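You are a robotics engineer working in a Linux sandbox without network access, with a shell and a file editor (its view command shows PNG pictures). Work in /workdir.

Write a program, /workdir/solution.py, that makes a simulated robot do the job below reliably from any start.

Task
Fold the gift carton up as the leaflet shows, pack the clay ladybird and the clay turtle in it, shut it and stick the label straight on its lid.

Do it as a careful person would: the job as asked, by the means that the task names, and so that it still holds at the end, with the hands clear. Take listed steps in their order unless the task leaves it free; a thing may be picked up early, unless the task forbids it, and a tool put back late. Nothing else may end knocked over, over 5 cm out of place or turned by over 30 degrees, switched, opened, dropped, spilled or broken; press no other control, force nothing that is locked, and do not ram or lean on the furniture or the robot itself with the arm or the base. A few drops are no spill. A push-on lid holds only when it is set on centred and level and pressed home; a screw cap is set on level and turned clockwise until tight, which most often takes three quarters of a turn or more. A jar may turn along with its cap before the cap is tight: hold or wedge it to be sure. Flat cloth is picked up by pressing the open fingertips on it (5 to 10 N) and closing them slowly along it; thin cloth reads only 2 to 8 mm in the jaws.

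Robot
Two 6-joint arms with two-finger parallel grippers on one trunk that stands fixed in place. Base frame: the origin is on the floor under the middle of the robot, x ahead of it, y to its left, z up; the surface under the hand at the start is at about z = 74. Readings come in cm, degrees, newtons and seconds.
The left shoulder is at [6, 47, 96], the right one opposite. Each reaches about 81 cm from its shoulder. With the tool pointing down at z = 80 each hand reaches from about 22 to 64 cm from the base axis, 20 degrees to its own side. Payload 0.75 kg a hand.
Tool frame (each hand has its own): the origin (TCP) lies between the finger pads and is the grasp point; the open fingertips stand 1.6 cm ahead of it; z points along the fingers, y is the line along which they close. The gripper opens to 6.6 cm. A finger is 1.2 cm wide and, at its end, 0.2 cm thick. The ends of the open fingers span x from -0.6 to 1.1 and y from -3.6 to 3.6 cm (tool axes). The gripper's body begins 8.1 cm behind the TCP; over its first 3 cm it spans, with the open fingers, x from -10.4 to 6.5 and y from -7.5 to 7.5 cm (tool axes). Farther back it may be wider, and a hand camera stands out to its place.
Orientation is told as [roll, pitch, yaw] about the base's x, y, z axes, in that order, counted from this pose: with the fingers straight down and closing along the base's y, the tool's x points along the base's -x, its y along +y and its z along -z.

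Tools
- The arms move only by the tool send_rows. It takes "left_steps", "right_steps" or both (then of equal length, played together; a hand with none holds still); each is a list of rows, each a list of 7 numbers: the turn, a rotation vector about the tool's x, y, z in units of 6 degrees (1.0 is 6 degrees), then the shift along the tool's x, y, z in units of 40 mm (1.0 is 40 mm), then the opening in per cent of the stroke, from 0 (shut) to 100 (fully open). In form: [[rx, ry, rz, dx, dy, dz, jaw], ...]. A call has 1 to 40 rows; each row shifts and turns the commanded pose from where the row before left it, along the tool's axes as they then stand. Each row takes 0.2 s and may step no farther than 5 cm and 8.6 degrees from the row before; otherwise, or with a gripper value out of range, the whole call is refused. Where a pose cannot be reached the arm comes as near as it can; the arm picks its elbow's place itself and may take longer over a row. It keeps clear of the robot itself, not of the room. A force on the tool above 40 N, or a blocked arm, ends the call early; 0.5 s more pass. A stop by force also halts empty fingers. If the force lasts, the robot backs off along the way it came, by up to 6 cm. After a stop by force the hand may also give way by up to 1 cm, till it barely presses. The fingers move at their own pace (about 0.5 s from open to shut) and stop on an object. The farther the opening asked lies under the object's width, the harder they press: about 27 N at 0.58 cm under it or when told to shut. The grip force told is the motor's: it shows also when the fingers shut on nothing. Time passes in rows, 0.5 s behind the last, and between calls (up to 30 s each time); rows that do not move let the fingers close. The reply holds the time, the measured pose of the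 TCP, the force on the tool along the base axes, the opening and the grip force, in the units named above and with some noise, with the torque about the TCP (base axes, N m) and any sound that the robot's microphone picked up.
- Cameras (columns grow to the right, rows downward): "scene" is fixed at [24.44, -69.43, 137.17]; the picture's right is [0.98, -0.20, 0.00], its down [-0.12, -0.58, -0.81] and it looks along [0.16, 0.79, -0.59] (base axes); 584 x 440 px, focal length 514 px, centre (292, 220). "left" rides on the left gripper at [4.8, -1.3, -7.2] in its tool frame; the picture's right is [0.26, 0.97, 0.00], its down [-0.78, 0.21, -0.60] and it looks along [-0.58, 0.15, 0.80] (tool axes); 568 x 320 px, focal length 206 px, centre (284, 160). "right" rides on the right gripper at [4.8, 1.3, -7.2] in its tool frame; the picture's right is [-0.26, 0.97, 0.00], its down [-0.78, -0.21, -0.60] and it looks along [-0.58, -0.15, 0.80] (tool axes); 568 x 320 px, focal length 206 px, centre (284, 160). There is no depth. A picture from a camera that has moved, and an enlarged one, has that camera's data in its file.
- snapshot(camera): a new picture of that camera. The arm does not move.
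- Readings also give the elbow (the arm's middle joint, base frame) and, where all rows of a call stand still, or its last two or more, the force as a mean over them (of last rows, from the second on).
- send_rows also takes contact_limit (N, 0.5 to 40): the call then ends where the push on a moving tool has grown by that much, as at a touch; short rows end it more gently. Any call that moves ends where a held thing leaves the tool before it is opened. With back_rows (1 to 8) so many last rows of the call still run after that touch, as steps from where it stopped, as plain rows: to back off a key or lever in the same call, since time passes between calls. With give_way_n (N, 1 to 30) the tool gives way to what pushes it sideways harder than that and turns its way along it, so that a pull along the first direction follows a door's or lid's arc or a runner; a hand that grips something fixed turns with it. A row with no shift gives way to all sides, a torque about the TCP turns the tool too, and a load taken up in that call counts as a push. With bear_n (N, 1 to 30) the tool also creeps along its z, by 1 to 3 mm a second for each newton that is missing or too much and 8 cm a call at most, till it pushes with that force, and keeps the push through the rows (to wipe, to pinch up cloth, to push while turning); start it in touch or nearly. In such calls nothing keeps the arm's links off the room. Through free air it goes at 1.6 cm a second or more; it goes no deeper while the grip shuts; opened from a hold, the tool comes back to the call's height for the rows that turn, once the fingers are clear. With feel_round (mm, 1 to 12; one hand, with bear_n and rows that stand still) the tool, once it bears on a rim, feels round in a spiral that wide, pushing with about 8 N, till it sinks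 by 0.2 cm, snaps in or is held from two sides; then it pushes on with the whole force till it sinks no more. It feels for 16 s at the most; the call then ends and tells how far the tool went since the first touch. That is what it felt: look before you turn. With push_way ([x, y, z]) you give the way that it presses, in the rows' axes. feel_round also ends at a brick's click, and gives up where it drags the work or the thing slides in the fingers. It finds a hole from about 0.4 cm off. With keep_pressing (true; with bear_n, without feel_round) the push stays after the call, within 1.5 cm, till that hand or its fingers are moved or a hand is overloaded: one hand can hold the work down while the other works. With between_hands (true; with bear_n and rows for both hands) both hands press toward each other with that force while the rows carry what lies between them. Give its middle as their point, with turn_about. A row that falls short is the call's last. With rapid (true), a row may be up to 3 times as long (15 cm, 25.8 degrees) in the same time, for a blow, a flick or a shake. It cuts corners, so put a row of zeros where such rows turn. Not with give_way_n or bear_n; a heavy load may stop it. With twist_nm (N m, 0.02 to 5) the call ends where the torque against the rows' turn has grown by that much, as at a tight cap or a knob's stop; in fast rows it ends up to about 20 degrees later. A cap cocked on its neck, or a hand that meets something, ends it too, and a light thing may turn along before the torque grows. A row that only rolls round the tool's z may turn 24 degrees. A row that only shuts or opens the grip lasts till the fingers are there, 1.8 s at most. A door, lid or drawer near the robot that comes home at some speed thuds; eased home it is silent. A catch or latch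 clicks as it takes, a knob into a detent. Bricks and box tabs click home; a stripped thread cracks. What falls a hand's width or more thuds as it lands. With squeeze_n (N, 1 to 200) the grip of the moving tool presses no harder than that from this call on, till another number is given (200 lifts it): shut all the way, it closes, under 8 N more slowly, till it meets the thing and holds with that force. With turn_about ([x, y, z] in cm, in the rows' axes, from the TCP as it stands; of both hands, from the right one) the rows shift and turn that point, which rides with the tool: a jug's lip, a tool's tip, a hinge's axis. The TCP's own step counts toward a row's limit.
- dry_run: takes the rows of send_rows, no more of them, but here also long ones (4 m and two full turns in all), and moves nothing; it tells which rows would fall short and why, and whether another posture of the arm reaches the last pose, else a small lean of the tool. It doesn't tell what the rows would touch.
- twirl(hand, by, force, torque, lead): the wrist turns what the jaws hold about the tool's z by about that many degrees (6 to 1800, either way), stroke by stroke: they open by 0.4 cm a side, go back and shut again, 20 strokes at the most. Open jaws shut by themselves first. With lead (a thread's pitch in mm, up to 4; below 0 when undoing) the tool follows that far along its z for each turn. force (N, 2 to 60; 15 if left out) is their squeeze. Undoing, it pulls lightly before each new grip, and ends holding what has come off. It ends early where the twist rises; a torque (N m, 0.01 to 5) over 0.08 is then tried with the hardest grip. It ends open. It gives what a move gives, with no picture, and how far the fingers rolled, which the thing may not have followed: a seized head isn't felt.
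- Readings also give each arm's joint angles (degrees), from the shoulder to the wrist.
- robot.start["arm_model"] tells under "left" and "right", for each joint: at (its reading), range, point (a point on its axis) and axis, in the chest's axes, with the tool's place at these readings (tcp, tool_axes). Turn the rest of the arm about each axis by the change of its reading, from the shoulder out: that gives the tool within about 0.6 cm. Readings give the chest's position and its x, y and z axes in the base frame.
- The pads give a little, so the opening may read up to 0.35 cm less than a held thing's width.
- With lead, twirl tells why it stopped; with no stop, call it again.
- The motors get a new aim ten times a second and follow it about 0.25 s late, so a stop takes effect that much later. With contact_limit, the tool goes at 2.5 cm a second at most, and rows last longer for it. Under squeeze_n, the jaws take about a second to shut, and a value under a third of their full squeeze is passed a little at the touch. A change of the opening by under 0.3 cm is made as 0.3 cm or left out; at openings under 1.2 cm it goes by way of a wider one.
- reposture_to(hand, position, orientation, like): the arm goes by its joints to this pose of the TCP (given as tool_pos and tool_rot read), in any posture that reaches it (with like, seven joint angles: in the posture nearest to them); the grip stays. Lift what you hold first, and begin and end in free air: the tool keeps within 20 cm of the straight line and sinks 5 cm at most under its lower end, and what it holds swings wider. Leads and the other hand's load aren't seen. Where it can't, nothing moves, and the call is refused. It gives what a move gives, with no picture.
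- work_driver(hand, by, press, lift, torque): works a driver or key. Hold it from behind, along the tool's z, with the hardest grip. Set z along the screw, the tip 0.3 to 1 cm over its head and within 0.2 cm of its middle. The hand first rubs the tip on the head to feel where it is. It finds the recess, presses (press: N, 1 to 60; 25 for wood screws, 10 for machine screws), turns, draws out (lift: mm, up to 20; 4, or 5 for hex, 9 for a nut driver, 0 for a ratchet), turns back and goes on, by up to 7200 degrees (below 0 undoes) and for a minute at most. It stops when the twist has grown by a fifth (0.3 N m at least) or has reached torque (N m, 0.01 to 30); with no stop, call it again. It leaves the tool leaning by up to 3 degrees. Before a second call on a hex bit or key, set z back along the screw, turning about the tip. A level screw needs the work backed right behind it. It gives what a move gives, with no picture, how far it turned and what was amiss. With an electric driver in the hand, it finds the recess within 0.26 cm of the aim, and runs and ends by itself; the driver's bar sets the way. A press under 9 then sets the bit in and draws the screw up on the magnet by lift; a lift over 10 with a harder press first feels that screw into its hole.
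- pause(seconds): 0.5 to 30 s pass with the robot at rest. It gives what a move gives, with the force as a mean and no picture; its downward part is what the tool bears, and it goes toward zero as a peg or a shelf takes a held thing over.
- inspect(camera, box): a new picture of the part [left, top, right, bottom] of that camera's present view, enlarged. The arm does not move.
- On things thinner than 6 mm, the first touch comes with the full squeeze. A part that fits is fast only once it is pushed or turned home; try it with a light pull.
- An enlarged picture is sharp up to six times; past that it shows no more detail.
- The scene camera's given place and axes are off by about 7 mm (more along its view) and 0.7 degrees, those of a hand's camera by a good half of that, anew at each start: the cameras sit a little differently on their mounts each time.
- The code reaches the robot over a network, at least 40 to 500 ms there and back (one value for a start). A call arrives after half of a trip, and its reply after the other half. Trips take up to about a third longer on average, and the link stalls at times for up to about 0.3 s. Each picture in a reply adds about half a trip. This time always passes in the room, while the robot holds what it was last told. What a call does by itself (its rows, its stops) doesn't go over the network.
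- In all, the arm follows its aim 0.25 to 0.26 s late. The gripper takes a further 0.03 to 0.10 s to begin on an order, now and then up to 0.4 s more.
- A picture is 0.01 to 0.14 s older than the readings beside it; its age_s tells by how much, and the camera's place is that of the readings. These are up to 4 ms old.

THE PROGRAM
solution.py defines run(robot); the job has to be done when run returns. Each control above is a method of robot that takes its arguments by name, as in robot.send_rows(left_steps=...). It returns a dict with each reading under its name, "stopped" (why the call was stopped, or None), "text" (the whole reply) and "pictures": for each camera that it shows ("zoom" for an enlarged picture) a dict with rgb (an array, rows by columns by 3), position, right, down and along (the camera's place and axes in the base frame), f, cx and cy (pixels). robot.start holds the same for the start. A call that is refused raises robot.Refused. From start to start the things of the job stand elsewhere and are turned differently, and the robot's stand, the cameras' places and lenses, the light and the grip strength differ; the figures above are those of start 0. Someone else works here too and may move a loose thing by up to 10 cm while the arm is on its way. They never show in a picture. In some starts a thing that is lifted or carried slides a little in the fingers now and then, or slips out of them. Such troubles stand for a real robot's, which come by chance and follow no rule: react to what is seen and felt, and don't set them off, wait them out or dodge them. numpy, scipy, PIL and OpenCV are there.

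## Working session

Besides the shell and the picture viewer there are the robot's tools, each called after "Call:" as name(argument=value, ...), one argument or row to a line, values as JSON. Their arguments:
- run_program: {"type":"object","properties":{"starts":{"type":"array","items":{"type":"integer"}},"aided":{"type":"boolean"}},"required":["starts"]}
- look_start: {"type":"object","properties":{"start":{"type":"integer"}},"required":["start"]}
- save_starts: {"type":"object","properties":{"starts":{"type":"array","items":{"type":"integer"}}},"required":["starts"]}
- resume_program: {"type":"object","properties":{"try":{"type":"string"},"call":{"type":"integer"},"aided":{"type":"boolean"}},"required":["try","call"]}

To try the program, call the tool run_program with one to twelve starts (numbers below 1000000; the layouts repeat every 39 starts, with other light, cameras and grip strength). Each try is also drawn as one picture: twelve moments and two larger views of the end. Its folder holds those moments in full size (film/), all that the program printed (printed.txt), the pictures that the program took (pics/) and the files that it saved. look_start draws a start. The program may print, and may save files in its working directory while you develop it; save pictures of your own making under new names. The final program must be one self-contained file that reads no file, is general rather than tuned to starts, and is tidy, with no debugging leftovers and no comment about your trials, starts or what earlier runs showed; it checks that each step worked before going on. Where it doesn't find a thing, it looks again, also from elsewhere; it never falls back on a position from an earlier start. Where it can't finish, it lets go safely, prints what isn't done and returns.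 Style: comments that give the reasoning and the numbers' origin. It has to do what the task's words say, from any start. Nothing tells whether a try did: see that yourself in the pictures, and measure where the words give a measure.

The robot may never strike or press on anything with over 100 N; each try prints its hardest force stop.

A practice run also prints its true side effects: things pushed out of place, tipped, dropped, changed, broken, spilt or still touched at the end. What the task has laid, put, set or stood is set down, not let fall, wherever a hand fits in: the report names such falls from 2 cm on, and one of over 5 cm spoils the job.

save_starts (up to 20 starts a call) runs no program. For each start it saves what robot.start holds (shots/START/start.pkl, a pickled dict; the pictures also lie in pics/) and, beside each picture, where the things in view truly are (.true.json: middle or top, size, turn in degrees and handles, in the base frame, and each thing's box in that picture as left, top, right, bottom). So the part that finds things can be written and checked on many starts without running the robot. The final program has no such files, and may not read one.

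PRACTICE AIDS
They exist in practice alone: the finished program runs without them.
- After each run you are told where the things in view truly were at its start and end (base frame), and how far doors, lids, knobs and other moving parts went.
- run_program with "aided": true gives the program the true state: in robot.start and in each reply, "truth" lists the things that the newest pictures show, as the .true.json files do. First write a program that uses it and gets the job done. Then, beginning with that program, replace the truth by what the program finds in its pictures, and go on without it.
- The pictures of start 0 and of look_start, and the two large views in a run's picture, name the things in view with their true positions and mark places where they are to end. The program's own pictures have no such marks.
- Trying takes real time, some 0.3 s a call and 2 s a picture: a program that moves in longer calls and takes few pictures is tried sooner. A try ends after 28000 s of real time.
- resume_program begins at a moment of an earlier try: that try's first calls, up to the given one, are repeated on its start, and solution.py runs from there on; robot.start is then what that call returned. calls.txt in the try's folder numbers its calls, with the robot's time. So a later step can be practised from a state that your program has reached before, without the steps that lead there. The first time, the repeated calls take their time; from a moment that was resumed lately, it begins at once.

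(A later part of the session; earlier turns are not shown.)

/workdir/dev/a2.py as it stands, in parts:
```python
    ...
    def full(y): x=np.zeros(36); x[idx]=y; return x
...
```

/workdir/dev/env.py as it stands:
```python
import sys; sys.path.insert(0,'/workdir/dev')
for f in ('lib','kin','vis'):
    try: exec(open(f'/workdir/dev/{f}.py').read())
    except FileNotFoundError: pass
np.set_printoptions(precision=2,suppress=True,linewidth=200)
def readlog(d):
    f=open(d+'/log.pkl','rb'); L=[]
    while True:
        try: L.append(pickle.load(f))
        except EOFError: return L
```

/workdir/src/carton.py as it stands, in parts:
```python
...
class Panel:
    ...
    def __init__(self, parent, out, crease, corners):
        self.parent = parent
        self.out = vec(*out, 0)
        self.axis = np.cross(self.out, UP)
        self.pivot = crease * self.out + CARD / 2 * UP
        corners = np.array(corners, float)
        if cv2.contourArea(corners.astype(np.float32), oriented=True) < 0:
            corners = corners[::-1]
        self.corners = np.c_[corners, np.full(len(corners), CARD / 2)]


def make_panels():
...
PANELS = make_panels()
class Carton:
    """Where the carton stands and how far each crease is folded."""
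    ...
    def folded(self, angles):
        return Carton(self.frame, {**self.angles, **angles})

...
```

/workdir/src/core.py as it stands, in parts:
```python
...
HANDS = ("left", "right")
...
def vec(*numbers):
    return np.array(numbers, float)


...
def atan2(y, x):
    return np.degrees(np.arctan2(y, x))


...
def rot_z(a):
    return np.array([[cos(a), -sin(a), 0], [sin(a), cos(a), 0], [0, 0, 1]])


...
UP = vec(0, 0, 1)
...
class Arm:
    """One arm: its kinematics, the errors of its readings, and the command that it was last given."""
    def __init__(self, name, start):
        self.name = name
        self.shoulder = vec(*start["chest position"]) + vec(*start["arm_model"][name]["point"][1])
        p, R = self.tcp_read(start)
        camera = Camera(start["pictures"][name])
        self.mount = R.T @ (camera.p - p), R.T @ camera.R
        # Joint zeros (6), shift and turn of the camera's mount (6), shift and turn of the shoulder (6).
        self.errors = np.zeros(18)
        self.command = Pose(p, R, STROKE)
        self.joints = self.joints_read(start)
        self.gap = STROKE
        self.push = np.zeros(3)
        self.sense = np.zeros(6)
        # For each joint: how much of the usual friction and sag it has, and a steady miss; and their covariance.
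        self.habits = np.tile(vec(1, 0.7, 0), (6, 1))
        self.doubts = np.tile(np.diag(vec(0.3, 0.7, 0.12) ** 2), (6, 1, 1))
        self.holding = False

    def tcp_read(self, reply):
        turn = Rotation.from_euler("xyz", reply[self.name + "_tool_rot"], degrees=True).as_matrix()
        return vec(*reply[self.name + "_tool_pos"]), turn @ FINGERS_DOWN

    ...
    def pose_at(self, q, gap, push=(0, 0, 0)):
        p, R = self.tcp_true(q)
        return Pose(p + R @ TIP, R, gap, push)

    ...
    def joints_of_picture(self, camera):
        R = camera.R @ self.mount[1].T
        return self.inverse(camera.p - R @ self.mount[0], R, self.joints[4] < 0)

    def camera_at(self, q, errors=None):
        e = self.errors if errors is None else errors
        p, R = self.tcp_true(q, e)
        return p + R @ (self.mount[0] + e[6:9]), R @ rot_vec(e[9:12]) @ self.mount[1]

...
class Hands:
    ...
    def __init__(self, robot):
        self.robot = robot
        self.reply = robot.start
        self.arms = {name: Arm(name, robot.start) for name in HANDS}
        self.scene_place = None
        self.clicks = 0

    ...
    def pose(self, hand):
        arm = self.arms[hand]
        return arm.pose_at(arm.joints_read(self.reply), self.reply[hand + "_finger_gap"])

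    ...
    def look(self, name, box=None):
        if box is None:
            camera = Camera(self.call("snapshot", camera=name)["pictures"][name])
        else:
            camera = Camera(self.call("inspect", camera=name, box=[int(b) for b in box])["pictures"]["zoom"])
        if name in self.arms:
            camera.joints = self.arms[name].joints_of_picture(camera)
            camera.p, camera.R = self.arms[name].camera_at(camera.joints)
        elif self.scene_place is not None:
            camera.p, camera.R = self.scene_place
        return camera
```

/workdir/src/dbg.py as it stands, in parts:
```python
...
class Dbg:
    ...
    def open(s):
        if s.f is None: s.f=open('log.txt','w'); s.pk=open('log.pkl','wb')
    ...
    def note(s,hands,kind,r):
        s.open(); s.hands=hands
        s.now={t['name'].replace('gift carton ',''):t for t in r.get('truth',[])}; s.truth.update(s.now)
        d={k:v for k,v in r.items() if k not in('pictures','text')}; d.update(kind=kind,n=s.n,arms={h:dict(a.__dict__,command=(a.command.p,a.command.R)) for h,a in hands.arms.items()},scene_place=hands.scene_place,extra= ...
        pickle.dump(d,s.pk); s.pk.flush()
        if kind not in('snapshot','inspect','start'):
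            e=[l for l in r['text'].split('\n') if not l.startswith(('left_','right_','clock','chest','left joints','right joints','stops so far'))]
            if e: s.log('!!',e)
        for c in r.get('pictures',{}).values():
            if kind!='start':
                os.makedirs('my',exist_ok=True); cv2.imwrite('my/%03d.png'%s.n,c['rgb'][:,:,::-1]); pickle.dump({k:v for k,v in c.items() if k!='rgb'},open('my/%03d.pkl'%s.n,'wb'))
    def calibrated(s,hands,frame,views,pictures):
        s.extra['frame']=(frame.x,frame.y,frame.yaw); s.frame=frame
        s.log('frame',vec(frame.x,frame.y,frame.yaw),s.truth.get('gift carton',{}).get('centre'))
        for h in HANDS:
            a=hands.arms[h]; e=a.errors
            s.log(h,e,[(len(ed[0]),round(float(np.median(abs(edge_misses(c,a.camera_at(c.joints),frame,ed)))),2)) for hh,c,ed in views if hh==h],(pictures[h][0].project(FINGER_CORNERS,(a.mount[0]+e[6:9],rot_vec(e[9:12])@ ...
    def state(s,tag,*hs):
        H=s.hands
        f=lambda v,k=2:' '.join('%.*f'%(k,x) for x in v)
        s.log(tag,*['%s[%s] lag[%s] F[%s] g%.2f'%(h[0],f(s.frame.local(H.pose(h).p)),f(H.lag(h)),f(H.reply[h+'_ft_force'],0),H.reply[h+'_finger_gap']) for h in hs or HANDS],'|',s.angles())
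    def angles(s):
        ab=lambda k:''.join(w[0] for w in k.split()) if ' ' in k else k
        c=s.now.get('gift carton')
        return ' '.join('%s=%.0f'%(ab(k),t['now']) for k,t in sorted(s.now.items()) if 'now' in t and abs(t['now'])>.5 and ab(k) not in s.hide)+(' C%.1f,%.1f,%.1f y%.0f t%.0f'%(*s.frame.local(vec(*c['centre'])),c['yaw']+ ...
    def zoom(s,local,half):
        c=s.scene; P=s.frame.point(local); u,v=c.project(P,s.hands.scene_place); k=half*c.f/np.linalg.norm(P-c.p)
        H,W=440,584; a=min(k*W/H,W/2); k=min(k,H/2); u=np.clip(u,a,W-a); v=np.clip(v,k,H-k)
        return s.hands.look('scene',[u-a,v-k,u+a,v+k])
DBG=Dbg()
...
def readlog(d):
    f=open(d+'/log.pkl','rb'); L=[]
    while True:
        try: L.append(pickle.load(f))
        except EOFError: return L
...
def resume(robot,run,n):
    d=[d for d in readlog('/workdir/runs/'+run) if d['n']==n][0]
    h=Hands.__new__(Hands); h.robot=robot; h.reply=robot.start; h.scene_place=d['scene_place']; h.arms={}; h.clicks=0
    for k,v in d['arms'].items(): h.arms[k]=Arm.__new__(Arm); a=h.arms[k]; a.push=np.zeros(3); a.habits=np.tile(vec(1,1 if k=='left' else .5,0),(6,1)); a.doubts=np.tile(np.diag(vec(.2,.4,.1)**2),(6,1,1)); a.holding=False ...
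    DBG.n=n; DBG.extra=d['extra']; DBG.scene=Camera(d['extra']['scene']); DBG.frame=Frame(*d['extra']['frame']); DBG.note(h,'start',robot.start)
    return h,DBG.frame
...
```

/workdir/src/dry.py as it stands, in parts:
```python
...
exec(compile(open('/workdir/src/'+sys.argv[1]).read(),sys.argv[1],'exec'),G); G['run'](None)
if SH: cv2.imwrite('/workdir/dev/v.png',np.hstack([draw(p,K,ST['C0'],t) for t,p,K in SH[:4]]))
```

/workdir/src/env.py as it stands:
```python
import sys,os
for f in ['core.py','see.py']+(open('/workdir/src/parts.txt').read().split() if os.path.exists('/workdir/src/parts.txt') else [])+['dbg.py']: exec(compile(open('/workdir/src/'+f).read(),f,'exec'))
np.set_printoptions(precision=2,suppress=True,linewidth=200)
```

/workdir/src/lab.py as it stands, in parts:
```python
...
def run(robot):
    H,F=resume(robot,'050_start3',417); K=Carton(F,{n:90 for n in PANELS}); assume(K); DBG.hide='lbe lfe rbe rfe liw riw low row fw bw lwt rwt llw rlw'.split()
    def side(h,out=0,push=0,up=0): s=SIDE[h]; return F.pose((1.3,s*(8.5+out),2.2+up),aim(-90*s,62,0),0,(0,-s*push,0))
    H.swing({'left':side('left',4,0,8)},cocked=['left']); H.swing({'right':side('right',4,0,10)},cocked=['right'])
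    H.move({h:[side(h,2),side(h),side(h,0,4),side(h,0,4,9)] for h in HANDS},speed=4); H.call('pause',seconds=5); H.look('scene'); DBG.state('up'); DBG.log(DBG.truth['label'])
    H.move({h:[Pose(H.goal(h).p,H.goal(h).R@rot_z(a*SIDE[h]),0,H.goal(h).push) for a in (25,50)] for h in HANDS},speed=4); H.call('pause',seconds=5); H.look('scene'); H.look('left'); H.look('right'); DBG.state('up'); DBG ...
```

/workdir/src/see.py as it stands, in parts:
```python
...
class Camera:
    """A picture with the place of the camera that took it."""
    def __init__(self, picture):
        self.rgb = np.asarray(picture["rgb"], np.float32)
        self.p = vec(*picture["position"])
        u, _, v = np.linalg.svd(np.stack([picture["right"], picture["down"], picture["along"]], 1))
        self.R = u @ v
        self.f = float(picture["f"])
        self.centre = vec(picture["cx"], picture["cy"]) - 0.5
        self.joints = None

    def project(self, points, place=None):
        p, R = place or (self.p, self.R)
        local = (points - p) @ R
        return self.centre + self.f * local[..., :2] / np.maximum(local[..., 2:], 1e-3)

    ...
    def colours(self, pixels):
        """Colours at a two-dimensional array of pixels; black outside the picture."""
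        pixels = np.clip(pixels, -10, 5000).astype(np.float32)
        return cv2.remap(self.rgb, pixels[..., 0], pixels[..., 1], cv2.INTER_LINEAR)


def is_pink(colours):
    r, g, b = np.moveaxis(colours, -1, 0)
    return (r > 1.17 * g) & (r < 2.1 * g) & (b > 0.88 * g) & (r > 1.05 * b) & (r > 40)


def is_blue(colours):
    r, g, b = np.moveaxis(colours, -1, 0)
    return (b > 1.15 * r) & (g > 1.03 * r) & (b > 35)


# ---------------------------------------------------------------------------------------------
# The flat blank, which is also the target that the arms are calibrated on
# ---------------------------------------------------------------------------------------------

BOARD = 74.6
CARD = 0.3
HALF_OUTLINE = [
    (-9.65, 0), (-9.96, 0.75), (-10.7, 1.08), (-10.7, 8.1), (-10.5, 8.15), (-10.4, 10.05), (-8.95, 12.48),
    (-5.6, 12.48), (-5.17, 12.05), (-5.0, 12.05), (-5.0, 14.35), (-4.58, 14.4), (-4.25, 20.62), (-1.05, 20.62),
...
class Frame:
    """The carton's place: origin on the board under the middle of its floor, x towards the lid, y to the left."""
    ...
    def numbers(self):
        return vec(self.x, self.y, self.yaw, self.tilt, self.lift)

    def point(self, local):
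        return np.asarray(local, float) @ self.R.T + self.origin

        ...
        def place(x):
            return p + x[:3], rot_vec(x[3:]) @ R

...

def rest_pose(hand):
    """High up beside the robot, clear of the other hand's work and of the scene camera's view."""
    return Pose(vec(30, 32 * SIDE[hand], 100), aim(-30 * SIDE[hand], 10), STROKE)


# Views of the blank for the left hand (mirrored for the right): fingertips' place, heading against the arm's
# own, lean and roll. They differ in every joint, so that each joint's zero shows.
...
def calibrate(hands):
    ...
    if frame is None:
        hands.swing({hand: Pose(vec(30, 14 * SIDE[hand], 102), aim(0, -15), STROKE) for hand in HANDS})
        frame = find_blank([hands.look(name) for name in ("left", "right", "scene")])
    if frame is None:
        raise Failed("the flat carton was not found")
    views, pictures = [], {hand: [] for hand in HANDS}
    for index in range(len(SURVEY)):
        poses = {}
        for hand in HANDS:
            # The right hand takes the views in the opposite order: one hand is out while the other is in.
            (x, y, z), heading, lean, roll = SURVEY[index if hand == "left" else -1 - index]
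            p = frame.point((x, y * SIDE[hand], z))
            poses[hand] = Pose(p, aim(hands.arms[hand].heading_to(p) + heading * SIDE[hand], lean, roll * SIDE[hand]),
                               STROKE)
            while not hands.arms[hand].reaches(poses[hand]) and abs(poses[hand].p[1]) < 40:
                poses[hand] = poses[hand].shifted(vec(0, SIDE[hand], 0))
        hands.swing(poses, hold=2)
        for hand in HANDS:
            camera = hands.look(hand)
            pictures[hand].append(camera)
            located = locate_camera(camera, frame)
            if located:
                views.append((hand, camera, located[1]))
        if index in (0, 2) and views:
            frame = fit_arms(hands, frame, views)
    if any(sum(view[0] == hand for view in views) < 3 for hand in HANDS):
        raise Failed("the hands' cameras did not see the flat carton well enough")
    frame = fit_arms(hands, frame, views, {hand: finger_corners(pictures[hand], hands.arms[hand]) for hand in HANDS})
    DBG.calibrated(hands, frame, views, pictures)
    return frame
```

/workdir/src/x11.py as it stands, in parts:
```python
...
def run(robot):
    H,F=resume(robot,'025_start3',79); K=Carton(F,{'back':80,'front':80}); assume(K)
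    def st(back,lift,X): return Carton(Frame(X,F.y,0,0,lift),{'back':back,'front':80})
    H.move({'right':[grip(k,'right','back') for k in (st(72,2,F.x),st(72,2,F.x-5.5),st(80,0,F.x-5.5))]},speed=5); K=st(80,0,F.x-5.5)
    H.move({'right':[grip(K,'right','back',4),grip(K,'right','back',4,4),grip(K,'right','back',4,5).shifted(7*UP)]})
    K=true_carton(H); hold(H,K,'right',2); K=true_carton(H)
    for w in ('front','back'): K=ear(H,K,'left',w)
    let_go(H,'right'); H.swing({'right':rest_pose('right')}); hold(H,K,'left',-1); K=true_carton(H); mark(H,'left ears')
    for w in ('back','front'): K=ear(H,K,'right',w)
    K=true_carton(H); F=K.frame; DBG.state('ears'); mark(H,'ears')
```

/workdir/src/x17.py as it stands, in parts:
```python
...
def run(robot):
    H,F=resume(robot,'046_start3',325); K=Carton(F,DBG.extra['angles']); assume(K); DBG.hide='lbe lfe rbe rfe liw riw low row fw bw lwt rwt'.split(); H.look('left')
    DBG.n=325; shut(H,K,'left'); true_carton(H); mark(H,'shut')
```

```bash
cd /workdir/src && cp core.py core_old.py && cp see.py see_old.py && python3 - <<'E'
s=open('core.py').read()
s=s.replace("        self.scene_place = None\n","")
s=s.replace("""            camera.p, camera.R = self.arms[name].camera_at(camera.joints)
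        elif self.scene_place is not None:
            camera.p, camera.R = self.scene_place
        return camera""","""            camera.p, camera.R = arm.camera_at(camera.joints)
            camera.rgb = camera.rgb * arm.balance
            camera.hidden = camera.mask(finger_hulls(self.pose(name)))
        return camera""").replace("""            camera.joints = self.arms[name].joints_of_picture(camera)
""","""            arm = self.arms[name]
            camera.joints = arm.joints_of_picture(camera)
""")
s=s.replace("""        self.holding = False

    def tcp_read""","""        self.holding = False
        self.balance = np.ones(3, np.float32)  # undoes the camera's colour cast

    def tcp_read""")
open('core.py','w').write(s)
s=open('see.py').read()
s=s.replace("""        self.joints = None

""","""        self.joints = None
        self.hidden = np.zeros(self.rgb.shape[:2], np.uint8)

""")
s=s.replace('''cv2.INTER_LINEAR)


def is_pink''','''cv2.INTER_LINEAR)

    def mask(self, solids):
        """The pixels that show any of these convex solids, each given by its corners."""
        mask = np.zeros(self.rgb.shape[:2], np.uint8)
        corners = np.clip(np.round(16 * self.project(np.concatenate(solids))), -1e5, 1e5).astype(np.int32)
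        for part in np.split(corners, np.cumsum([len(solid) for solid in solids[:-1]])):
            cv2.fillConvexPoly(mask, cv2.convexHull(part), 1, shift=4)
        return mask


def finger_hulls(pose):
    """The fingers as wedges, a little too large: they grow from 1 by 0.2 cm to 5.5 by 2.2 cm over 6.5 cm."""
    corners = [(x, y, 0.15) for x in (-0.7, 0.7) for y in (-0.15, 0.4)]
    corners += [(x, y, -6.5) for x in (-3.3, 3.0) for y in (0, 3.2)]
    return [((corners + vec(0, pose.gap / 2, 0)) * vec(1, s, 1)) @ pose.R.T + pose.p for s in (1, -1)]


def is_pink''')
s=s.replace("""    DBG.calibrated(hands, frame, views, pictures)
""","""    for hand in HANDS:
        card = np.concatenate([camera.colours((pixels - 4 * across)[None])[0]
                               for name, camera, (_, pixels, across) in views if name == hand])
        hands.arms[hand].balance = (CARD_COLOUR / np.median(card / card[:, 1:2], axis=0)).astype(np.float32)
""").replace("CARD = 0.3\n","CARD = 0.3\nCARD_COLOUR = vec(1.40, 1, 1.03)  # red and blue against green, in a camera without a cast\n")
a=s.index('def rest_pose'); b=s.index('# Views of the blank'); s=s[:a]+s[b:]
open('see.py','w').write(s)
s=open('carton.py').read()
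s=s.replace("""        self.corners = np.c_[corners, np.full(len(corners), CARD / 2)]
""","""        self.corners = np.c_[corners, np.full(len(corners), CARD / 2)]
        self.solid = np.r_[self.corners - CARD / 2 * UP, self.corners + CARD / 2 * UP]
""")
s+='''
    def moved(self, *place):
        return Carton(Frame(*place), self.angles)

    def solids(self):
        """All panels' corners in the carton's frame."""
        places = {name: self.place(name) for name in PANELS}
        return [PANELS[name].solid @ R.T + t for name, (R, t) in places.items()]
'''
open('carton.py','w').write(s)
E
cat > eyes.py <<'E'


# ---------------------------------------------------------------------------------------------
# Finding the half-made carton, the animals and the label in the hand cameras' pictures
# ---------------------------------------------------------------------------------------------

def channels(camera):
    return np.moveaxis(cv2.GaussianBlur(camera.rgb, (0, 0), 0.7), -1, 0)


def card_votes(camera):
    """For each pixel: 1 for card, -1 for what shows that no card is there, 0 for the black robot, which may hide it."""
    r, g, b = channels(camera)
    card = (r > 1.22 * g) & (r < 2.3 * g) & (b > 0.9 * g) & (r > 1.1 * b) & (r > 28)
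    other = ~card & (((b > 1.15 * r) & (g > 1.02 * r) & (b > 30)) | (g > 70))
    return cv2.GaussianBlur((1.0 * card - other).astype(np.float32) * (1 - camera.hidden), (0, 0), 1.5)


def votes_under(votes, mask):
    return cv2.mean(votes, mask)[0] * cv2.countNonZero(mask)


def climb(score, start, steps, halvings):
    """Pattern search for the numbers with the highest score: steps in each while that gains, then halves the steps."""
    best, steps = np.array(start, float), np.diag(np.array(steps, float))
    top = score(best)
    for _ in range(halvings + 1):
        for _ in range(8):
            before = best
            for step in steps:
                for trial in (best + step, best - step):
                    value = score(trial)
                    if value > top:
                        best, top = trial, value
                        break
            if best is before:
                break
        steps = steps / 2
    return best


class Sight:
    """Pictures of the carton, in which the outline of its model is matched to the card's."""

    def __init__(self, cameras):
        self.cameras = cameras
        self.votes = [card_votes(camera) for camera in cameras]

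    def masks(self, frame, solids):
        solids = [frame.point(solid) for solid in solids]
        return [camera.mask(solids) for camera in self.cameras]

    def score(self, frame, solids):
        return sum(map(votes_under, self.votes, self.masks(frame, solids)))

    def misfit(self, carton):
        """The share of pixels in and near the model's outline that contradict it."""
        wrong = right = 0.0
        for votes, mask in zip(self.votes, self.masks(carton.frame, carton.solids())):
            near = cv2.dilate(mask, np.ones((41, 41), np.uint8)) - mask
            right += votes_under(np.maximum(votes, 0), mask)
            wrong += votes_under(np.maximum(-votes, 0), mask) + votes_under(np.maximum(votes, 0), near)
        return (wrong + 100) / (wrong + right + 100)

    def placed(self, carton, step):
        solids = carton.solids()
        halvings = int(np.log2(step / 0.03))
        return carton.moved(*climb(lambda x: self.score(Frame(*x), solids), carton.frame.numbers[:3],
                                   (step, step, 4 * step), halvings))

    def crease(self, carton, name, angles):
        """The one of these angles that fits best; a crease that does not show keeps near the angle expected."""
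        def merit(angle):
            return self.score(carton.frame, carton.folded({name: angle}).solids()) - abs(angle - carton.angles[name])

        return carton.folded({name: float(max(angles, key=merit))})

    def carton(self, guess, loose=()):
        """The carton's place, up to a hand's width from the guess, and the angles of the loose creases."""
        carton = self.placed(guess, 4.0)
        for name in loose:
            carton = self.crease(carton, name, range(-10, 131, 10))

        def model(x):
            return carton.moved(*x[:3]).folded(dict(zip(loose, x[3:])))

        def merit(x):
            strain = sum(abs(angle - guess.angles[name]) for name, angle in zip(loose, x[3:]))
            return self.score(Frame(*x[:3]), model(x).solids()) - strain

        if not loose:
            return carton
        return model(climb(merit, [*carton.frame.numbers[:3], *(carton.angles[name] for name in loose)],
                           [0.4, 0.4, 1.6] + [6] * len(loose), 3))
E
echo "carton.py eyes.py" > parts.txt; sed -i "s/scene_place=hands.scene_place,//; s/h.scene_place=d\['scene_place'\]; //; s/,s.hands.scene_place)/)/; s/a.holding=False; a.__dict__/a.holding=False; a.balance=np.ones(3,np.float32); a.__dict__/" dbg.py
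cat > /tmp/v1.py <<'E'
import sys; sys.path.insert(0,'/workdir/src')
from env import *
import glob
def load(run):
    L=readlog('/workdir/runs/'+run); T={}; out=[]
    for d in L:
        now={t['name'].replace('gift carton ',''):t for t in d.get('truth',[])}; T.update(now)
        f='/workdir/runs/%s/my/%03d'%(run,d['n'])
        if d['kind']=='snapshot' and os.path.exists(f+'.png'):
            pic=pickle.load(open(f+'.pkl','rb')); pic['rgb']=cv2.imread(f+'.png')[:,:,::-1]; c=Camera(pic)
            for h,v in d['arms'].items():
                a=Arm.__new__(Arm); a.__dict__.update(v)
                if np.linalg.norm(c.p-vec(*d[h+'_tool_pos']))<10:
                    q=a.joints_of_picture(c); c.p,c.R=a.camera_at(q); c.hidden=c.mask(finger_hulls(a.pose_at(q,d[h+'_finger_gap']))); out.append((d['n'],h,c,dict(T),d[h+'_finger_gap']))
    return out
ims=[]
for run,ns in (('025_start3',(76,77)),('043_start3',range(215,300)),('046_start3',range(250,330)),('050_start3',(390,406,415))):
    for n,h,c,T,g in load(run):
        if n not in ns or g<4.5: continue
        v=card_votes(c); im=c.rgb.copy(); im[v>.5]=im[v>.5]*.6+vec(100,0,0); im[v<-.5]=im[v<-.5]*.6+vec(0,80,0); im[c.hidden>0]+=vec(0,0,60); cv2.putText(im,'%s %d'%(run[:3],n),(4,20),0,.7,(255,255,0),2); ims.append(cv2.resize(im,None,fx=.6,fy=.6,interpolation=cv2.INTER_AREA))
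ims=ims[::2][:16]
while len(ims)%4: ims.append(ims[0]*0)
cv2.imwrite('/workdir/dev/v.png',np.vstack([np.hstack(ims[i:i+4]) for i in range(0,len(ims),4)])[:,:,::-1])
E
python3 /tmp/v1.py
```

```text
Traceback (most recent call last):
  File "/tmp/v1.py", line 18, in <module>
    for n,h,c,T,g in load(run):
                     ~~~~^^^^^
  File "/tmp/v1.py", line 13, in load
    if np.linalg.norm(c.p-vec(*d[h+'_tool_pos']))<10:
                               ~^^^^^^^^^^^^^^^
KeyError: 'left_tool_pos'
```

View /workdir/dev/v.png

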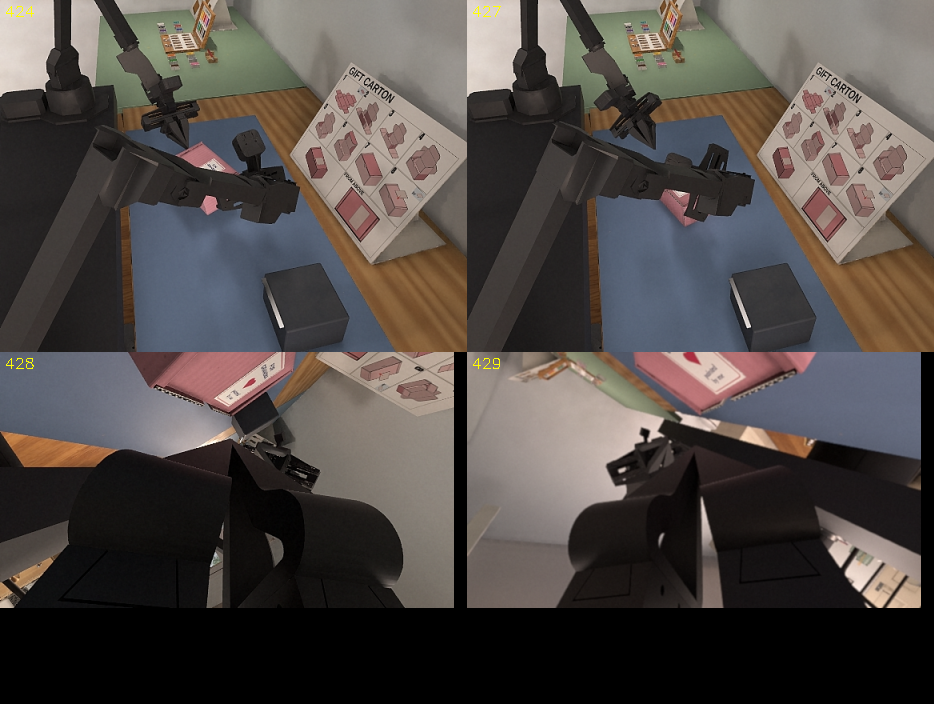

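```bash
cd /workdir/src && sed -i "s/    for d in L:/    last={}\n    for d in L:\n        last.update(d); d=dict(last)/" /tmp/v1.py && python3 /tmp/v1.py
```

```text
[ WARN:0@0.894] global loadsave.cpp:1063 imwrite_ Unsupported depth image for selected encoder is fallbacked to CV_8U.
```

View /workdir/dev/v.png

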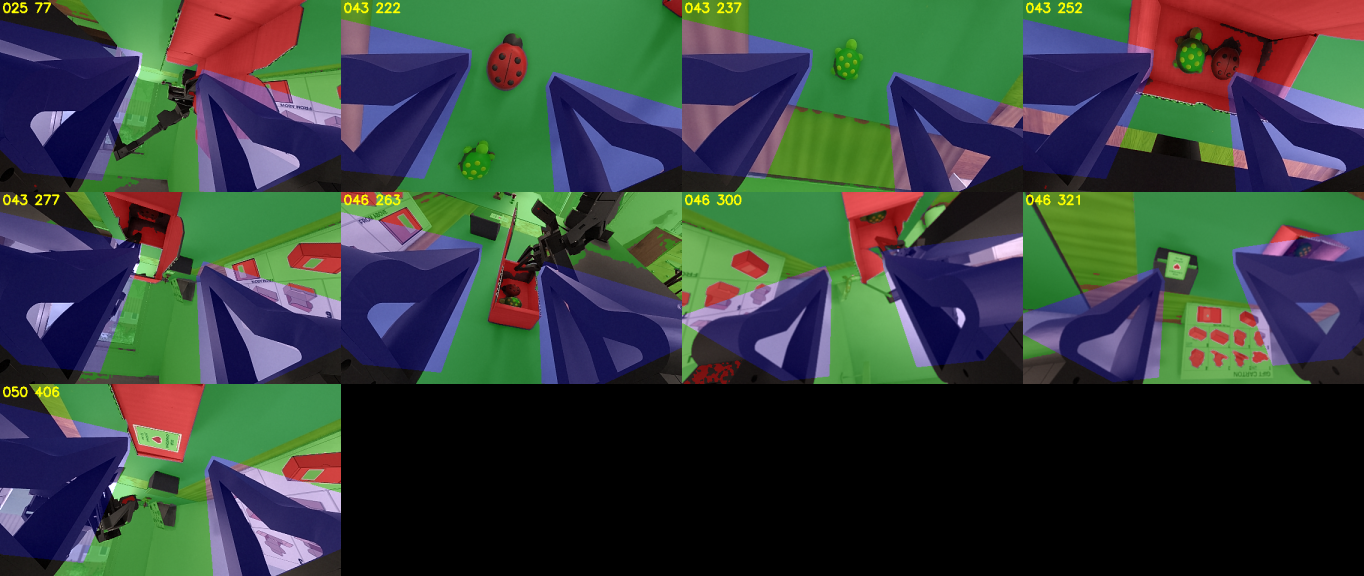

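```bash
cd /workdir/src && cat >> eyes.py <<'E'


def plan_view(camera, frame, reach, cell):
    """What the camera sees of a frame's xy plane: (points in the frame, colours, which of them are in view)."""
    xs, ys = (np.arange(-half, half + cell / 2, cell) for half in reach)
    points = np.stack([*np.meshgrid(xs, ys), np.zeros((len(ys), len(xs)))], -1)
    pixels = np.clip(camera.project(frame.point(points)), -10, 5000).astype(np.float32)
    seen = cv2.remap(1 - camera.hidden, pixels[..., 0], pixels[..., 1], cv2.INTER_NEAREST) > 0
    return points, np.moveaxis(camera.colours(pixels), -1, 0), seen


def is_red(r, g, b):
    return (r > 2.4 * g) & (r > 2.0 * b) & (r > 35)


def is_green(r, g, b):
    return (g > 1.25 * b) & (g > 0.95 * r) & (g > 22)


ANIMALS = {"ladybird": is_red, "turtle": is_green}


def disc(radius):
    return cv2.getStructuringElement(cv2.MORPH_ELLIPSE, (2 * radius + 1,) * 2)


def find_animal(camera, name):
    """The animal's middle and long axis, as a Frame, and whether all of it shows; None if it is not in view."""
    cell, table = 0.15, Frame(41, 5, 0, lift=0.7)  # a plane through the animals' widest part
    points, (r, g, b), seen = plan_view(camera, table, (23, 58), cell)
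    paint = cv2.morphologyEx((ANIMALS[name](r, g, b) & seen).astype(np.uint8), cv2.MORPH_CLOSE, disc(3))
    labels, count = ndimage.label(cv2.morphologyEx(paint, cv2.MORPH_OPEN, disc(4)))
    areas = cell ** 2 * np.bincount(labels.ravel())[1:]
    # Either shell covers about 12 square cm.
    if not count or abs(areas - 13).min() > 9:
        return None, False
    shell = labels == 1 + np.argmin(abs(areas - 13))
    near = cv2.dilate(shell.astype(np.uint8), disc(11)) > 0
    # The turtle's head and legs are green as well; the ladybird's head is black.
    limbs = paint > 0 if name == "turtle" else (g < 0.45 * np.median(g[near & seen & ~shell])) & (b < 1.25 * r + 2)
    labels, _ = ndimage.label(cv2.morphologyEx((shell | limbs & near & seen).astype(np.uint8), cv2.MORPH_CLOSE, disc(2)))
    body = labels == labels[shell].max()
    axis = np.linalg.eigh(np.cov(points[body][:, :2].T))[1][:, 1]
    whole = seen[cv2.dilate(body.astype(np.uint8), disc(2)) > 0].all()
    return Frame(*points[body][:, :2].mean(0), atan2(axis[1], axis[0])), whole


LABEL = np.array([(3.75, 2.5, 0), (-3.75, 2.5, 0), (-3.75, -2.5, 0), (3.75, -2.5, 0)])


def find_label(camera, plane, reach):
    """The label's (x, y, yaw) in a frame's xy plane: a red heart in the middle of a white oblong. None if not seen."""
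    cell = 0.1
    points, (r, g, b), seen = plan_view(camera, plane, reach, cell)
    pale = seen & (r < 1.2 * g) & (b < 1.15 * r) & (b > 0.75 * r) & (g > 60)
    hearts, count = ndimage.label(cv2.morphologyEx((seen & (r > 1.8 * g) & (r > 50)).astype(np.uint8),
                                                   cv2.MORPH_OPEN, disc(2)))
    for heart in (hearts == 1 + index for index in range(count)):
        middle = points[heart].mean(0)
        around = abs(np.linalg.norm(points - middle, axis=-1) - 1.6) < 0.4
        if not 0.4 < cell ** 2 * heart.sum() < 4 or pale[around].mean() < 0.5:
            continue
        white = pale & (g > 0.6 * np.percentile(g[around], 80))
        white = cv2.morphologyEx(white.astype(np.uint8), cv2.MORPH_CLOSE, disc(3))  # over print and border
        votes = cv2.GaussianBlur(white.astype(np.float32), (0, 0), 1.2)

        def share(x, scale=1.0):
            u, v = np.meshgrid(np.linspace(-1, 1, 76), np.linspace(-1, 1, 51))
            spots = (np.stack([u, v], -1) * LABEL[0, :2] * scale) @ rot_z(x[2])[:2, :2].T + x[:2]
            return ndimage.map_coordinates(votes, ((spots + reach) / cell).T[::-1], order=1).mean()

        start = max((vec(*middle[:2], yaw) for yaw in range(-80, 91, 10)), key=share)
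        best = climb(share, start, (0.3, 0.3, 4), 4)
        if share(best) > 0.7 and share(best, 1.5) < 0.65:
            return best
    return None
E
cat > /tmp/v2.py <<'E'
exec(open('/tmp/v1.py').read().split('ims=[]')[0])
import json,time
for n,h,c,T,g in load('043_start3'):
    if n<256:
        for a in ANIMALS:
            t0=time.time(); f,w=find_animal(c,a); t=T['clay '+a]
            if f: print(n,a[0],w,np.round(f.numbers[:2]-t['centre'][:2],1),round((f.yaw-t['yaw']+90)%180-90),end=' | ')
print(time.time()-t0)
for n,h,c,T,g in load('050_start3')+load('047_start3')[-1:]:
    t=T['label']; P=Frame(*t['centre'][:2],t['yaw']+90,t['tilt']); P.origin=vec(*t['centre'])
    if g>5: print(n,find_label(c,P,(8,8)),end=' | ')
print()
lay=pickle.load(open('/workdir/dev/lay.pkl','rb')); cnt={}
for s in range(39):
    st=pickle.load(open(f'/workdir/shots/{s}/start.pkl','rb'))
    for h in ('left','right','scene'):
        c=Camera(st['pictures'][h]); vis={t['name']:t for t in json.load(open(f'/workdir/shots/{s}/pics/000_{h}.true.json'))['things']}
        for a in ANIMALS:
            f,w=find_animal(c,a); t=lay[s]['clay '+a]; k=(a,'clay '+a in vis,None if f is None else bool(np.linalg.norm(f.numbers[:2]-t['centre'][:2])<8)); cnt[k]=cnt.get(k,0)+1
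            if k[2] is False: print(s,h,a,f.numbers,t['centre'])
        P=Frame(42,-25,0,0,7.5); f=find_label(c,P,(22,30)); k=('label','label' in vis,None if f is None else bool(np.linalg.norm(P.point((*f[:2],0))-lay[s]['label']['centre'])<6)); cnt[k]=cnt.get(k,0)+1
print(cnt); print({tuple(pickle.load(open(f'/workdir/shots/{s}/start.pkl','rb'))['chest position']) for s in range(39)},{lay[s]['gift carton']['centre'][2] for s in range(39)},{lay[s]['label']['yaw'] for s in range(39)})
E
python3 /tmp/v2.py
```

```text
218 l True [-40.9  -4.8] 0 | 218 t True [-40.8  -5. ] 2 | 222 l True [-40.9  -4.8] 3 | 222 t True [-40.8  -5.1] 2 | 226 t False [-40.8  -5.1] 1 | 233 l True [-40.5  -5.2] -11 | 237 t True [-40.8  -4.9] 0 | 241 t True [-40.8  -4.8] -1 | 252 l False [-40.8  -5. ] 3 | 252 t True [-41.5  -5.2] -7 | 0.02084040641784668
383 None | 390 [ 0.04 -0.29  0.25] | 393 [-0.01  0.05  2.5 ] | 396 [-0.05  0.41 -0.25] | 404 [-0.21 -0.12  4.  ] | 406 [ 0.16 -0.1  -7.25] | 409 [-0.1  -0.2   3.75] | 411 None | 413 None | 415 [ 0.17 -0.17 -7.  ] | 346 [-0.13 -0.06 -0.75] | 
0 left ladybird [ 1.4  34.32 66.9   0.    0.  ] [40.0, 39.9, 75.5]
0 left turtle [-12.88  27.94  76.35   0.     0.  ] [25.7, 32.9, 75.5]
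0 right ladybird [-1.21 31.04 73.34  0.    0.  ] [40.0, 39.9, 75.5]
0 scene ladybird [ 0.25 36.19 78.8   0.    0.  ] [40.0, 39.9, 75.5]
1 left ladybird [ -8.65  41.91 114.26   0.     0.  ] [30.7, 46.8, 75.5]
1 left turtle [  6.2   32.31 171.26   0.     0.  ] [46.7, 37.3, 75.5]
1 right turtle [   5.63   29.8  -156.19    0.      0.  ] [46.7, 37.3, 75.5]
1 scene ladybird [-11.49  42.56 169.98   0.     0.  ] [30.7, 46.8, 75.5]
1 scene turtle [  4.35  32.71 166.91   0.     0.  ] [46.7, 37.3, 75.5]
2 left ladybird [  4.55  16.63 160.78   0.     0.  ] [47.2, 24.2, 75.5]
2 left turtle [ -6.22  21.94 123.74   0.     0.  ] [36.4, 30.0, 75.5]
2 right ladybird [   5.76   16.02 -144.53    0.      0.  ] [47.2, 24.2, 75.5]
2 right turtle [ -5.66  21.25 120.41   0.     0.  ] [36.4, 30.0, 75.5]
2 scene ladybird [  6.52  19.45 152.9    0.     0.  ] [47.2, 24.2, 75.5]
2 scene turtle [ -4.42  24.76 124.3    0.     0.  ] [36.4, 30.0, 75.5]
3 left ladybird [  6.66  16.16 103.89   0.     0.  ] [50.1, 21.9, 75.5]
3 left turtle [20.35 55.71 51.14  0.    0.  ] [49.0, 34.8, 75.5]
3 scene ladybird [ 9.77 17.8  86.33  0.    0.  ] [50.1, 21.9, 75.5]
4 left ladybird [  5.94  32.12 107.39   0.     0.  ] [46.3, 38.0, 75.5]
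4 left turtle [-0.96 48.04 88.39  0.    0.  ] [39.0, 53.6, 75.5]
4 scene ladybird [  6.4   33.13 127.49   0.     0.  ] [46.3, 38.0, 75.5]
4 scene turtle [-1.15 49.19 96.66  0.    0.  ] [39.0, 53.6, 75.5]
5 left ladybird [-3.95 20.22 50.01  0.    0.  ] [38.1, 26.7, 75.5]
5 left turtle [ 6.61 21.56 54.19  0.    0.  ] [49.6, 28.2, 75.5]
5 right turtle [ 6.33 25.05 49.48  0.    0.  ] [49.6, 28.2, 75.5]
5 scene turtle [ 9.22 22.6  55.37  0.    0.  ] [49.6, 28.2, 75.5]
6 left ladybird [10.34 28.28 80.23  0.    0.  ] [50.2, 31.4, 75.5]
6 left turtle [  3.86  17.96 156.63   0.     0.  ] [44.6, 20.6, 75.5]
6 right ladybird [ 7.25 29.2  79.87  0.    0.  ] [50.2, 31.4, 75.5]
6 right turtle [  2.46  17.8  165.5    0.     0.  ] [44.6, 20.6, 75.5]
6 scene ladybird [10.17 26.8  82.41  0.    0.  ] [50.2, 31.4, 75.5]
7 left ladybird [ 14.14  23.83 174.22   0.     0.  ] [55.7, 30.5, 75.5]
7 left turtle [ 1.31 13.84 52.95  0.    0.  ] [42.9, 20.2, 75.5]
7 right turtle [ 2.41 15.42 54.79  0.    0.  ] [42.9, 20.2, 75.5]
7 scene ladybird [ 15.96  29.75 178.92   0.     0.  ] [55.7, 30.5, 75.5]
7 scene turtle [ 2.7  18.49 56.63  0.    0.  ] [42.9, 20.2, 75.5]
8 left ladybird [  8.62  22.01 153.83   0.     0.  ] [53.0, 28.3, 75.5]
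8 left turtle [ -2.41  26.05 149.53   0.     0.  ] [42.0, 32.2, 75.5]
8 right ladybird [ 12.6   20.79 163.9    0.     0.  ] [53.0, 28.3, 75.5]
8 right turtle [  0.77  25.17 172.02   0.     0.  ] [42.0, 32.2, 75.5]
8 scene ladybird [12.92 25.63 58.31  0.    0.  ] [53.0, 28.3, 75.5]
9 left ladybird [ 0.67 21.99 65.03  0.    0.  ] [40.9, 27.2, 75.5]
9 left turtle [ -3.14  31.79 151.47   0.     0.  ] [37.1, 37.2, 75.5]
9 right ladybird [ 0.25 19.36 62.66  0.    0.  ] [40.9, 27.2, 75.5]
9 scene ladybird [-1.36 20.94 62.87  0.    0.  ] [40.9, 27.2, 75.5]
9 scene turtle [ -4.87  30.6  148.82   0.     0.  ] [37.1, 37.2, 75.5]
10 left ladybird [   3.85   25.9  -179.21    0.      0.  ] [43.5, 30.1, 75.5]
10 left turtle [-4.29 24.84 94.24  0.    0.  ] [35.8, 29.7, 75.5]
10 right ladybird [   2.43   23.7  -156.26    0.      0.  ] [43.5, 30.1, 75.5]
10 scene ladybird [  3.39  25.7  158.03   0.     0.  ] [43.5, 30.1, 75.5]
10 scene turtle [-4.69 24.87 96.95  0.    0.  ] [35.8, 29.7, 75.5]
11 left ladybird [-7.   11.75 70.14  0.    0.  ] [36.0, 19.1, 75.5]
11 left turtle [ -7.29  23.62 124.15   0.     0.  ] [37.2, 31.2, 75.5]
11 scene ladybird [-5.7  14.03 60.98  0.    0.  ] [36.0, 19.1, 75.5]
11 scene turtle [ -4.58  26.5  104.73   0.     0.  ] [37.2, 31.2, 75.5]
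12 left ladybird [-1.92 22.69 94.88  0.    0.  ] [38.4, 26.8, 75.5]
12 left turtle [ 7.25 34.04 69.16  0.    0.  ] [47.8, 38.8, 75.5]
12 right ladybird [-0.82 20.44 82.23  0.    0.  ] [38.4, 26.8, 75.5]
12 scene ladybird [-2.73 21.36 81.65  0.    0.  ] [38.4, 26.8, 75.5]
12 scene turtle [ 6.48 32.56 68.02  0.    0.  ] [47.8, 38.8, 75.5]
13 left ladybird [12.24 47.67 86.4   0.    0.  ] [52.2, 50.5, 75.5]
13 left turtle [ -8.75  41.05 118.38   0.     0.  ] [31.9, 43.8, 75.5]
13 scene ladybird [13.75 46.57 81.38  0.    0.  ] [52.2, 50.5, 75.5]
13 scene turtle [ -7.14  39.9  107.43   0.     0.  ] [31.9, 43.8, 75.5]
14 left ladybird [ -7.41  37.69 132.84   0.     0.  ] [34.9, 42.2, 75.5]
14 left turtle [  4.42  19.66 154.27   0.     0.  ] [45.7, 24.5, 75.5]
14 right turtle [  4.67  17.95 166.53   0.     0.  ] [45.7, 24.5, 75.5]
14 scene ladybird [ -9.63  36.17 115.24   0.     0.  ] [34.9, 42.2, 75.5]
14 scene turtle [ 0.94 18.66 45.79  0.    0.  ] [45.7, 24.5, 75.5]
15 left ladybird [-9.65 14.6  57.71  0.    0.  ] [31.1, 19.8, 75.5]
15 left turtle [  8.67  19.2  125.75   0.     0.  ] [49.0, 25.5, 75.5]
15 scene ladybird [-9.39 14.76 73.05  0.    0.  ] [31.1, 19.8, 75.5]
15 scene turtle [  20.94   55.83 -139.      0.      0.  ] [49.0, 25.5, 75.5]
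16 left ladybird [   2.43   32.99 -171.37    0.      0.  ] [44.2, 37.4, 75.5]
16 left turtle [-9.87 41.35 94.06  0.    0.  ] [31.7, 45.9, 75.5]
16 right ladybird [   4.61   26.69 -154.05    0.      0.  ] [44.2, 37.4, 75.5]
16 scene ladybird [  3.49  32.11 175.34   0.     0.  ] [44.2, 37.4, 75.5]
16 scene turtle [-8.74 40.69 81.77  0.    0.  ] [31.7, 45.9, 75.5]
17 left ladybird [  13.07   34.4  -157.36    0.      0.  ] [54.4, 37.9, 75.5]
17 left turtle [  10.23   25.59 -141.89    0.      0.  ] [51.2, 29.2, 75.5]
17 scene ladybird [  14.     31.17 -170.73    0.      0.  ] [54.4, 37.9, 75.5]
17 scene turtle [  10.73   22.35 -138.58    0.      0.  ] [51.2, 29.2, 75.5]
18 left ladybird [   6.3    17.83 -146.81    0.      0.  ] [48.5, 20.2, 75.5]
18 right ladybird [   9.28   14.74 -142.13    0.      0.  ] [48.5, 20.2, 75.5]
18 scene ladybird [   8.14   16.3  -151.09    0.      0.  ] [48.5, 20.2, 75.5]
18 scene turtle [  11.16   34.16 -158.12    0.      0.  ] [52.1, 38.0, 75.5]
19 left ladybird [ -4.73  18.88 156.67   0.     0.  ] [37.4, 23.8, 75.5]
19 left turtle [-11.13  29.51 143.7    0.     0.  ] [31.9, 34.8, 75.5]
19 scene ladybird [-5.7  15.13 92.47  0.    0.  ] [37.4, 23.8, 75.5]
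20 left ladybird [ 11.75  37.2  141.94   0.     0.  ] [51.7, 43.1, 75.5]
20 left turtle [-3.09 45.46 99.55  0.    0.  ] [37.5, 51.5, 75.5]
20 scene ladybird [ 10.44  39.08 135.14   0.     0.  ] [51.7, 43.1, 75.5]
20 scene turtle [ -3.99  47.1  102.27   0.     0.  ] [37.5, 51.5, 75.5]
21 left ladybird [  13.62   28.72 -170.53    0.      0.  ] [54.2, 34.5, 75.5]
21 left turtle [ -1.77  41.53 142.65   0.     0.  ] [40.0, 47.4, 75.5]
21 scene ladybird [  13.96   30.83 -145.02    0.      0.  ] [54.2, 34.5, 75.5]
22 left ladybird [ 1.09 36.05 68.11  0.    0.  ] [42.7, 40.5, 75.5]
22 left turtle [-1.48 44.28 51.84  0.    0.  ] [41.5, 49.6, 75.5]
22 scene ladybird [ 2.23 35.3  91.06  0.    0.  ] [42.7, 40.5, 75.5]
22 scene turtle [ 0.34 43.56 55.2   0.    0.  ] [41.5, 49.6, 75.5]
23 left ladybird [  3.64  31.47 177.     0.     0.  ] [42.6, 33.1, 75.5]
23 left turtle [  -2.91   21.12 -140.81    0.      0.  ] [36.9, 23.8, 75.5]
23 right ladybird [  1.15  29.32 142.46   0.     0.  ] [42.6, 33.1, 75.5]
23 right turtle [  -4.68   19.39 -137.4     0.      0.  ] [36.9, 23.8, 75.5]
23 scene ladybird [  1.8   28.86 179.14   0.     0.  ] [42.6, 33.1, 75.5]
23 scene turtle [  -4.14   19.11 -142.52    0.      0.  ] [36.9, 23.8, 75.5]
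24 left ladybird [ -8.11  42.97 148.52   0.     0.  ] [32.4, 46.0, 75.5]
24 left turtle [  1.    36.5  177.24   0.     0.  ] [41.7, 39.8, 75.5]
24 scene ladybird [ -8.55  40.98 145.59   0.     0.  ] [32.4, 46.0, 75.5]
24 scene turtle [  0.61  34.67 170.33   0.     0.  ] [41.7, 39.8, 75.5]
25 left ladybird [  7.64   9.81 121.58   0.     0.  ] [50.1, 14.5, 75.5]
25 left turtle [  3.41  56.46 175.25   0.     0.  ] [49.2, 26.4, 75.5]
25 right ladybird [  6.24   5.67 121.08   0.     0.  ] [50.1, 14.5, 75.5]
25 scene ladybird [ 10.85   8.77 128.99   0.     0.  ] [50.1, 14.5, 75.5]
25 scene turtle [ 9.55 20.47 54.74  0.    0.  ] [49.2, 26.4, 75.5]
26 left ladybird [ 8.62 25.49 52.94  0.    0.  ] [49.9, 32.0, 75.5]
26 left turtle [   8.57   16.29 -158.28    0.      0.  ] [49.6, 23.3, 75.5]
26 right ladybird [ 8.15 27.31 56.48  0.    0.  ] [49.9, 32.0, 75.5]
26 right turtle [ 7.28 18.24 49.47  0.    0.  ] [49.6, 23.3, 75.5]
27 left ladybird [  7.48  30.   123.15   0.     0.  ] [48.0, 34.4, 75.5]
27 left turtle [-6.42 33.91 96.93  0.    0.  ] [33.6, 38.1, 75.5]
27 scene ladybird [  6.48  27.3  106.32   0.     0.  ] [48.0, 34.4, 75.5]
27 scene turtle [-7.77 30.99 74.7   0.    0.  ] [33.6, 38.1, 75.5]
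28 left turtle [ 14.11  34.45 124.3    0.     0.  ] [53.1, 39.1, 75.5]
28 right ladybird [-7.72 26.16 67.62  0.    0.  ] [33.1, 32.7, 75.5]
29 left ladybird [10.99 13.07 61.96  0.    0.  ] [51.4, 18.6, 75.5]
29 left turtle [21.11 56.3  47.03  0.    0.  ] [53.8, 29.1, 75.5]
29 right ladybird [11.99 13.06 76.57  0.    0.  ] [51.4, 18.6, 75.5]
29 scene ladybird [10.35 14.54 69.74  0.    0.  ] [51.4, 18.6, 75.5]
29 scene turtle [12.85 25.12 91.28  0.    0.  ] [53.8, 29.1, 75.5]
30 left ladybird [ 9.91 23.4  50.2   0.    0.  ] [48.5, 28.5, 75.5]
30 right turtle [ 7.9  12.84 81.75  0.    0.  ] [49.9, 18.3, 75.5]
30 scene ladybird [ 7.15 24.43 55.18  0.    0.  ] [48.5, 28.5, 75.5]
30 scene turtle [ 8.53 14.11 89.72  0.    0.  ] [49.9, 18.3, 75.5]
31 left ladybird [-5.53 46.04 54.35  0.    0.  ] [35.2, 52.0, 75.5]
31 left turtle [  3.76  41.25 122.47   0.     0.  ] [44.3, 46.5, 75.5]
31 scene ladybird [-5.98 47.93 55.73  0.    0.  ] [35.2, 52.0, 75.5]
32 left ladybird [  2.36  22.61 114.43   0.     0.  ] [42.5, 28.3, 75.5]
32 left turtle [17.21 30.22 52.44  0.    0.  ] [57.7, 36.7, 75.5]
32 scene ladybird [  0.89  23.65 121.33   0.     0.  ] [42.5, 28.3, 75.5]
32 scene turtle [16.02 31.18 55.21  0.    0.  ] [57.7, 36.7, 75.5]
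33 left ladybird [   7.74   28.13 -168.82    0.      0.  ] [50.2, 32.3, 75.5]
33 left turtle [  9.15  12.54 112.25   0.     0.  ] [51.0, 16.4, 75.5]
33 right ladybird [  7.42  24.13 168.32   0.     0.  ] [50.2, 32.3, 75.5]
33 scene ladybird [  7.89  27.17 156.     0.     0.  ] [50.2, 32.3, 75.5]
33 scene turtle [  8.64  11.59 108.5    0.     0.  ] [51.0, 16.4, 75.5]
34 left ladybird [11.98 31.19 75.82  0.    0.  ] [54.9, 38.4, 75.5]
34 left turtle [16.09 13.47 48.41  0.    0.  ] [59.3, 20.3, 75.5]
34 scene ladybird [12.59 31.23 73.88  0.    0.  ] [54.9, 38.4, 75.5]
34 scene turtle [16.85 13.37 56.62  0.    0.  ] [59.3, 20.3, 75.5]
35 left ladybird [ 2.47 27.47 69.03  0.    0.  ] [42.0, 31.8, 75.5]
35 left turtle [ -9.98  29.05 101.92   0.     0.  ] [29.0, 32.7, 75.5]
35 right ladybird [ 0.54 25.05 69.31  0.    0.  ] [42.0, 31.8, 75.5]
35 scene ladybird [ 1.38 27.7  70.69  0.    0.  ] [42.0, 31.8, 75.5]
35 scene turtle [-11.76  28.61 105.16   0.     0.  ] [29.0, 32.7, 75.5]
36 left ladybird [  12.39   15.26 -166.66    0.      0.  ] [55.4, 20.1, 75.5]
36 left turtle [ -3.34  25.76 100.64   0.     0.  ] [39.9, 32.4, 75.5]
36 right ladybird [13.22 17.   45.02  0.    0.  ] [55.4, 20.1, 75.5]
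36 scene ladybird [  14.35   15.94 -151.3     0.      0.  ] [55.4, 20.1, 75.5]
37 left ladybird [10.58 18.94 84.06  0.    0.  ] [48.5, 23.0, 75.5]
37 right ladybird [  9.12  14.37 119.05   0.     0.  ] [48.5, 23.0, 75.5]
37 scene ladybird [ 7.39 16.69 67.1   0.    0.  ] [48.5, 23.0, 75.5]
37 scene turtle [-6.8  28.93 93.91  0.    0.  ] [36.9, 35.3, 75.5]
38 left ladybird [  2.53  23.84 105.35   0.     0.  ] [43.3, 28.2, 75.5]
38 left turtle [   9.14   33.1  -164.18    0.      0.  ] [50.4, 37.4, 75.5]
38 right ladybird [ 1.9  25.75 80.7   0.    0.  ] [43.3, 28.2, 75.5]
38 right turtle [ 7.71 34.45 79.61  0.    0.  ] [50.4, 37.4, 75.5]
38 scene ladybird [ 0.6  23.31 83.61  0.    0.  ] [43.3, 28.2, 75.5]
{('ladybird', True, False): 93, ('turtle', True, False): 75, ('label', True, None): 87, ('turtle', True, None): 42, ('label', True, True): 30, ('ladybird', True, None): 24}
{(0.0, -0.0, 96.01), (-0.0, -0.0, 96.0), (-0.01, -0.01, 96.01), (0.01, 0.0, 96.03), (0.01, -0.01, 96.0), (0.01, -0.0, 96.02), (0.02, 0.01, 96.01), (0.02, 0.01, 96.0), (-0.01, 0.01, 95.99), (0.01, 0.02, 96.0), (-0.0, 0.0, 95.99), (0.0, 0.01, 96.01), (0.0, 0.01, 96.0), (-0.01, -0.0, 96.01), (0.0, -0.02, 95.99), (-0.01, 0.02, 95.99), (0.0, -0.01, 96.0), (-0.01, 0.01, 95.98), (0.0, 0.02, 96.01), (0.02, -0.0, 96.0), (-0.0, 0.01, 95.99), (0.01, 0.01, 96.0), (-0.01, 0.01, 96.01), (-0.01, 0.01, 96.0), (0.0, -0.01, 95.99)} {74.7} {-91.0, -90.0}
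```

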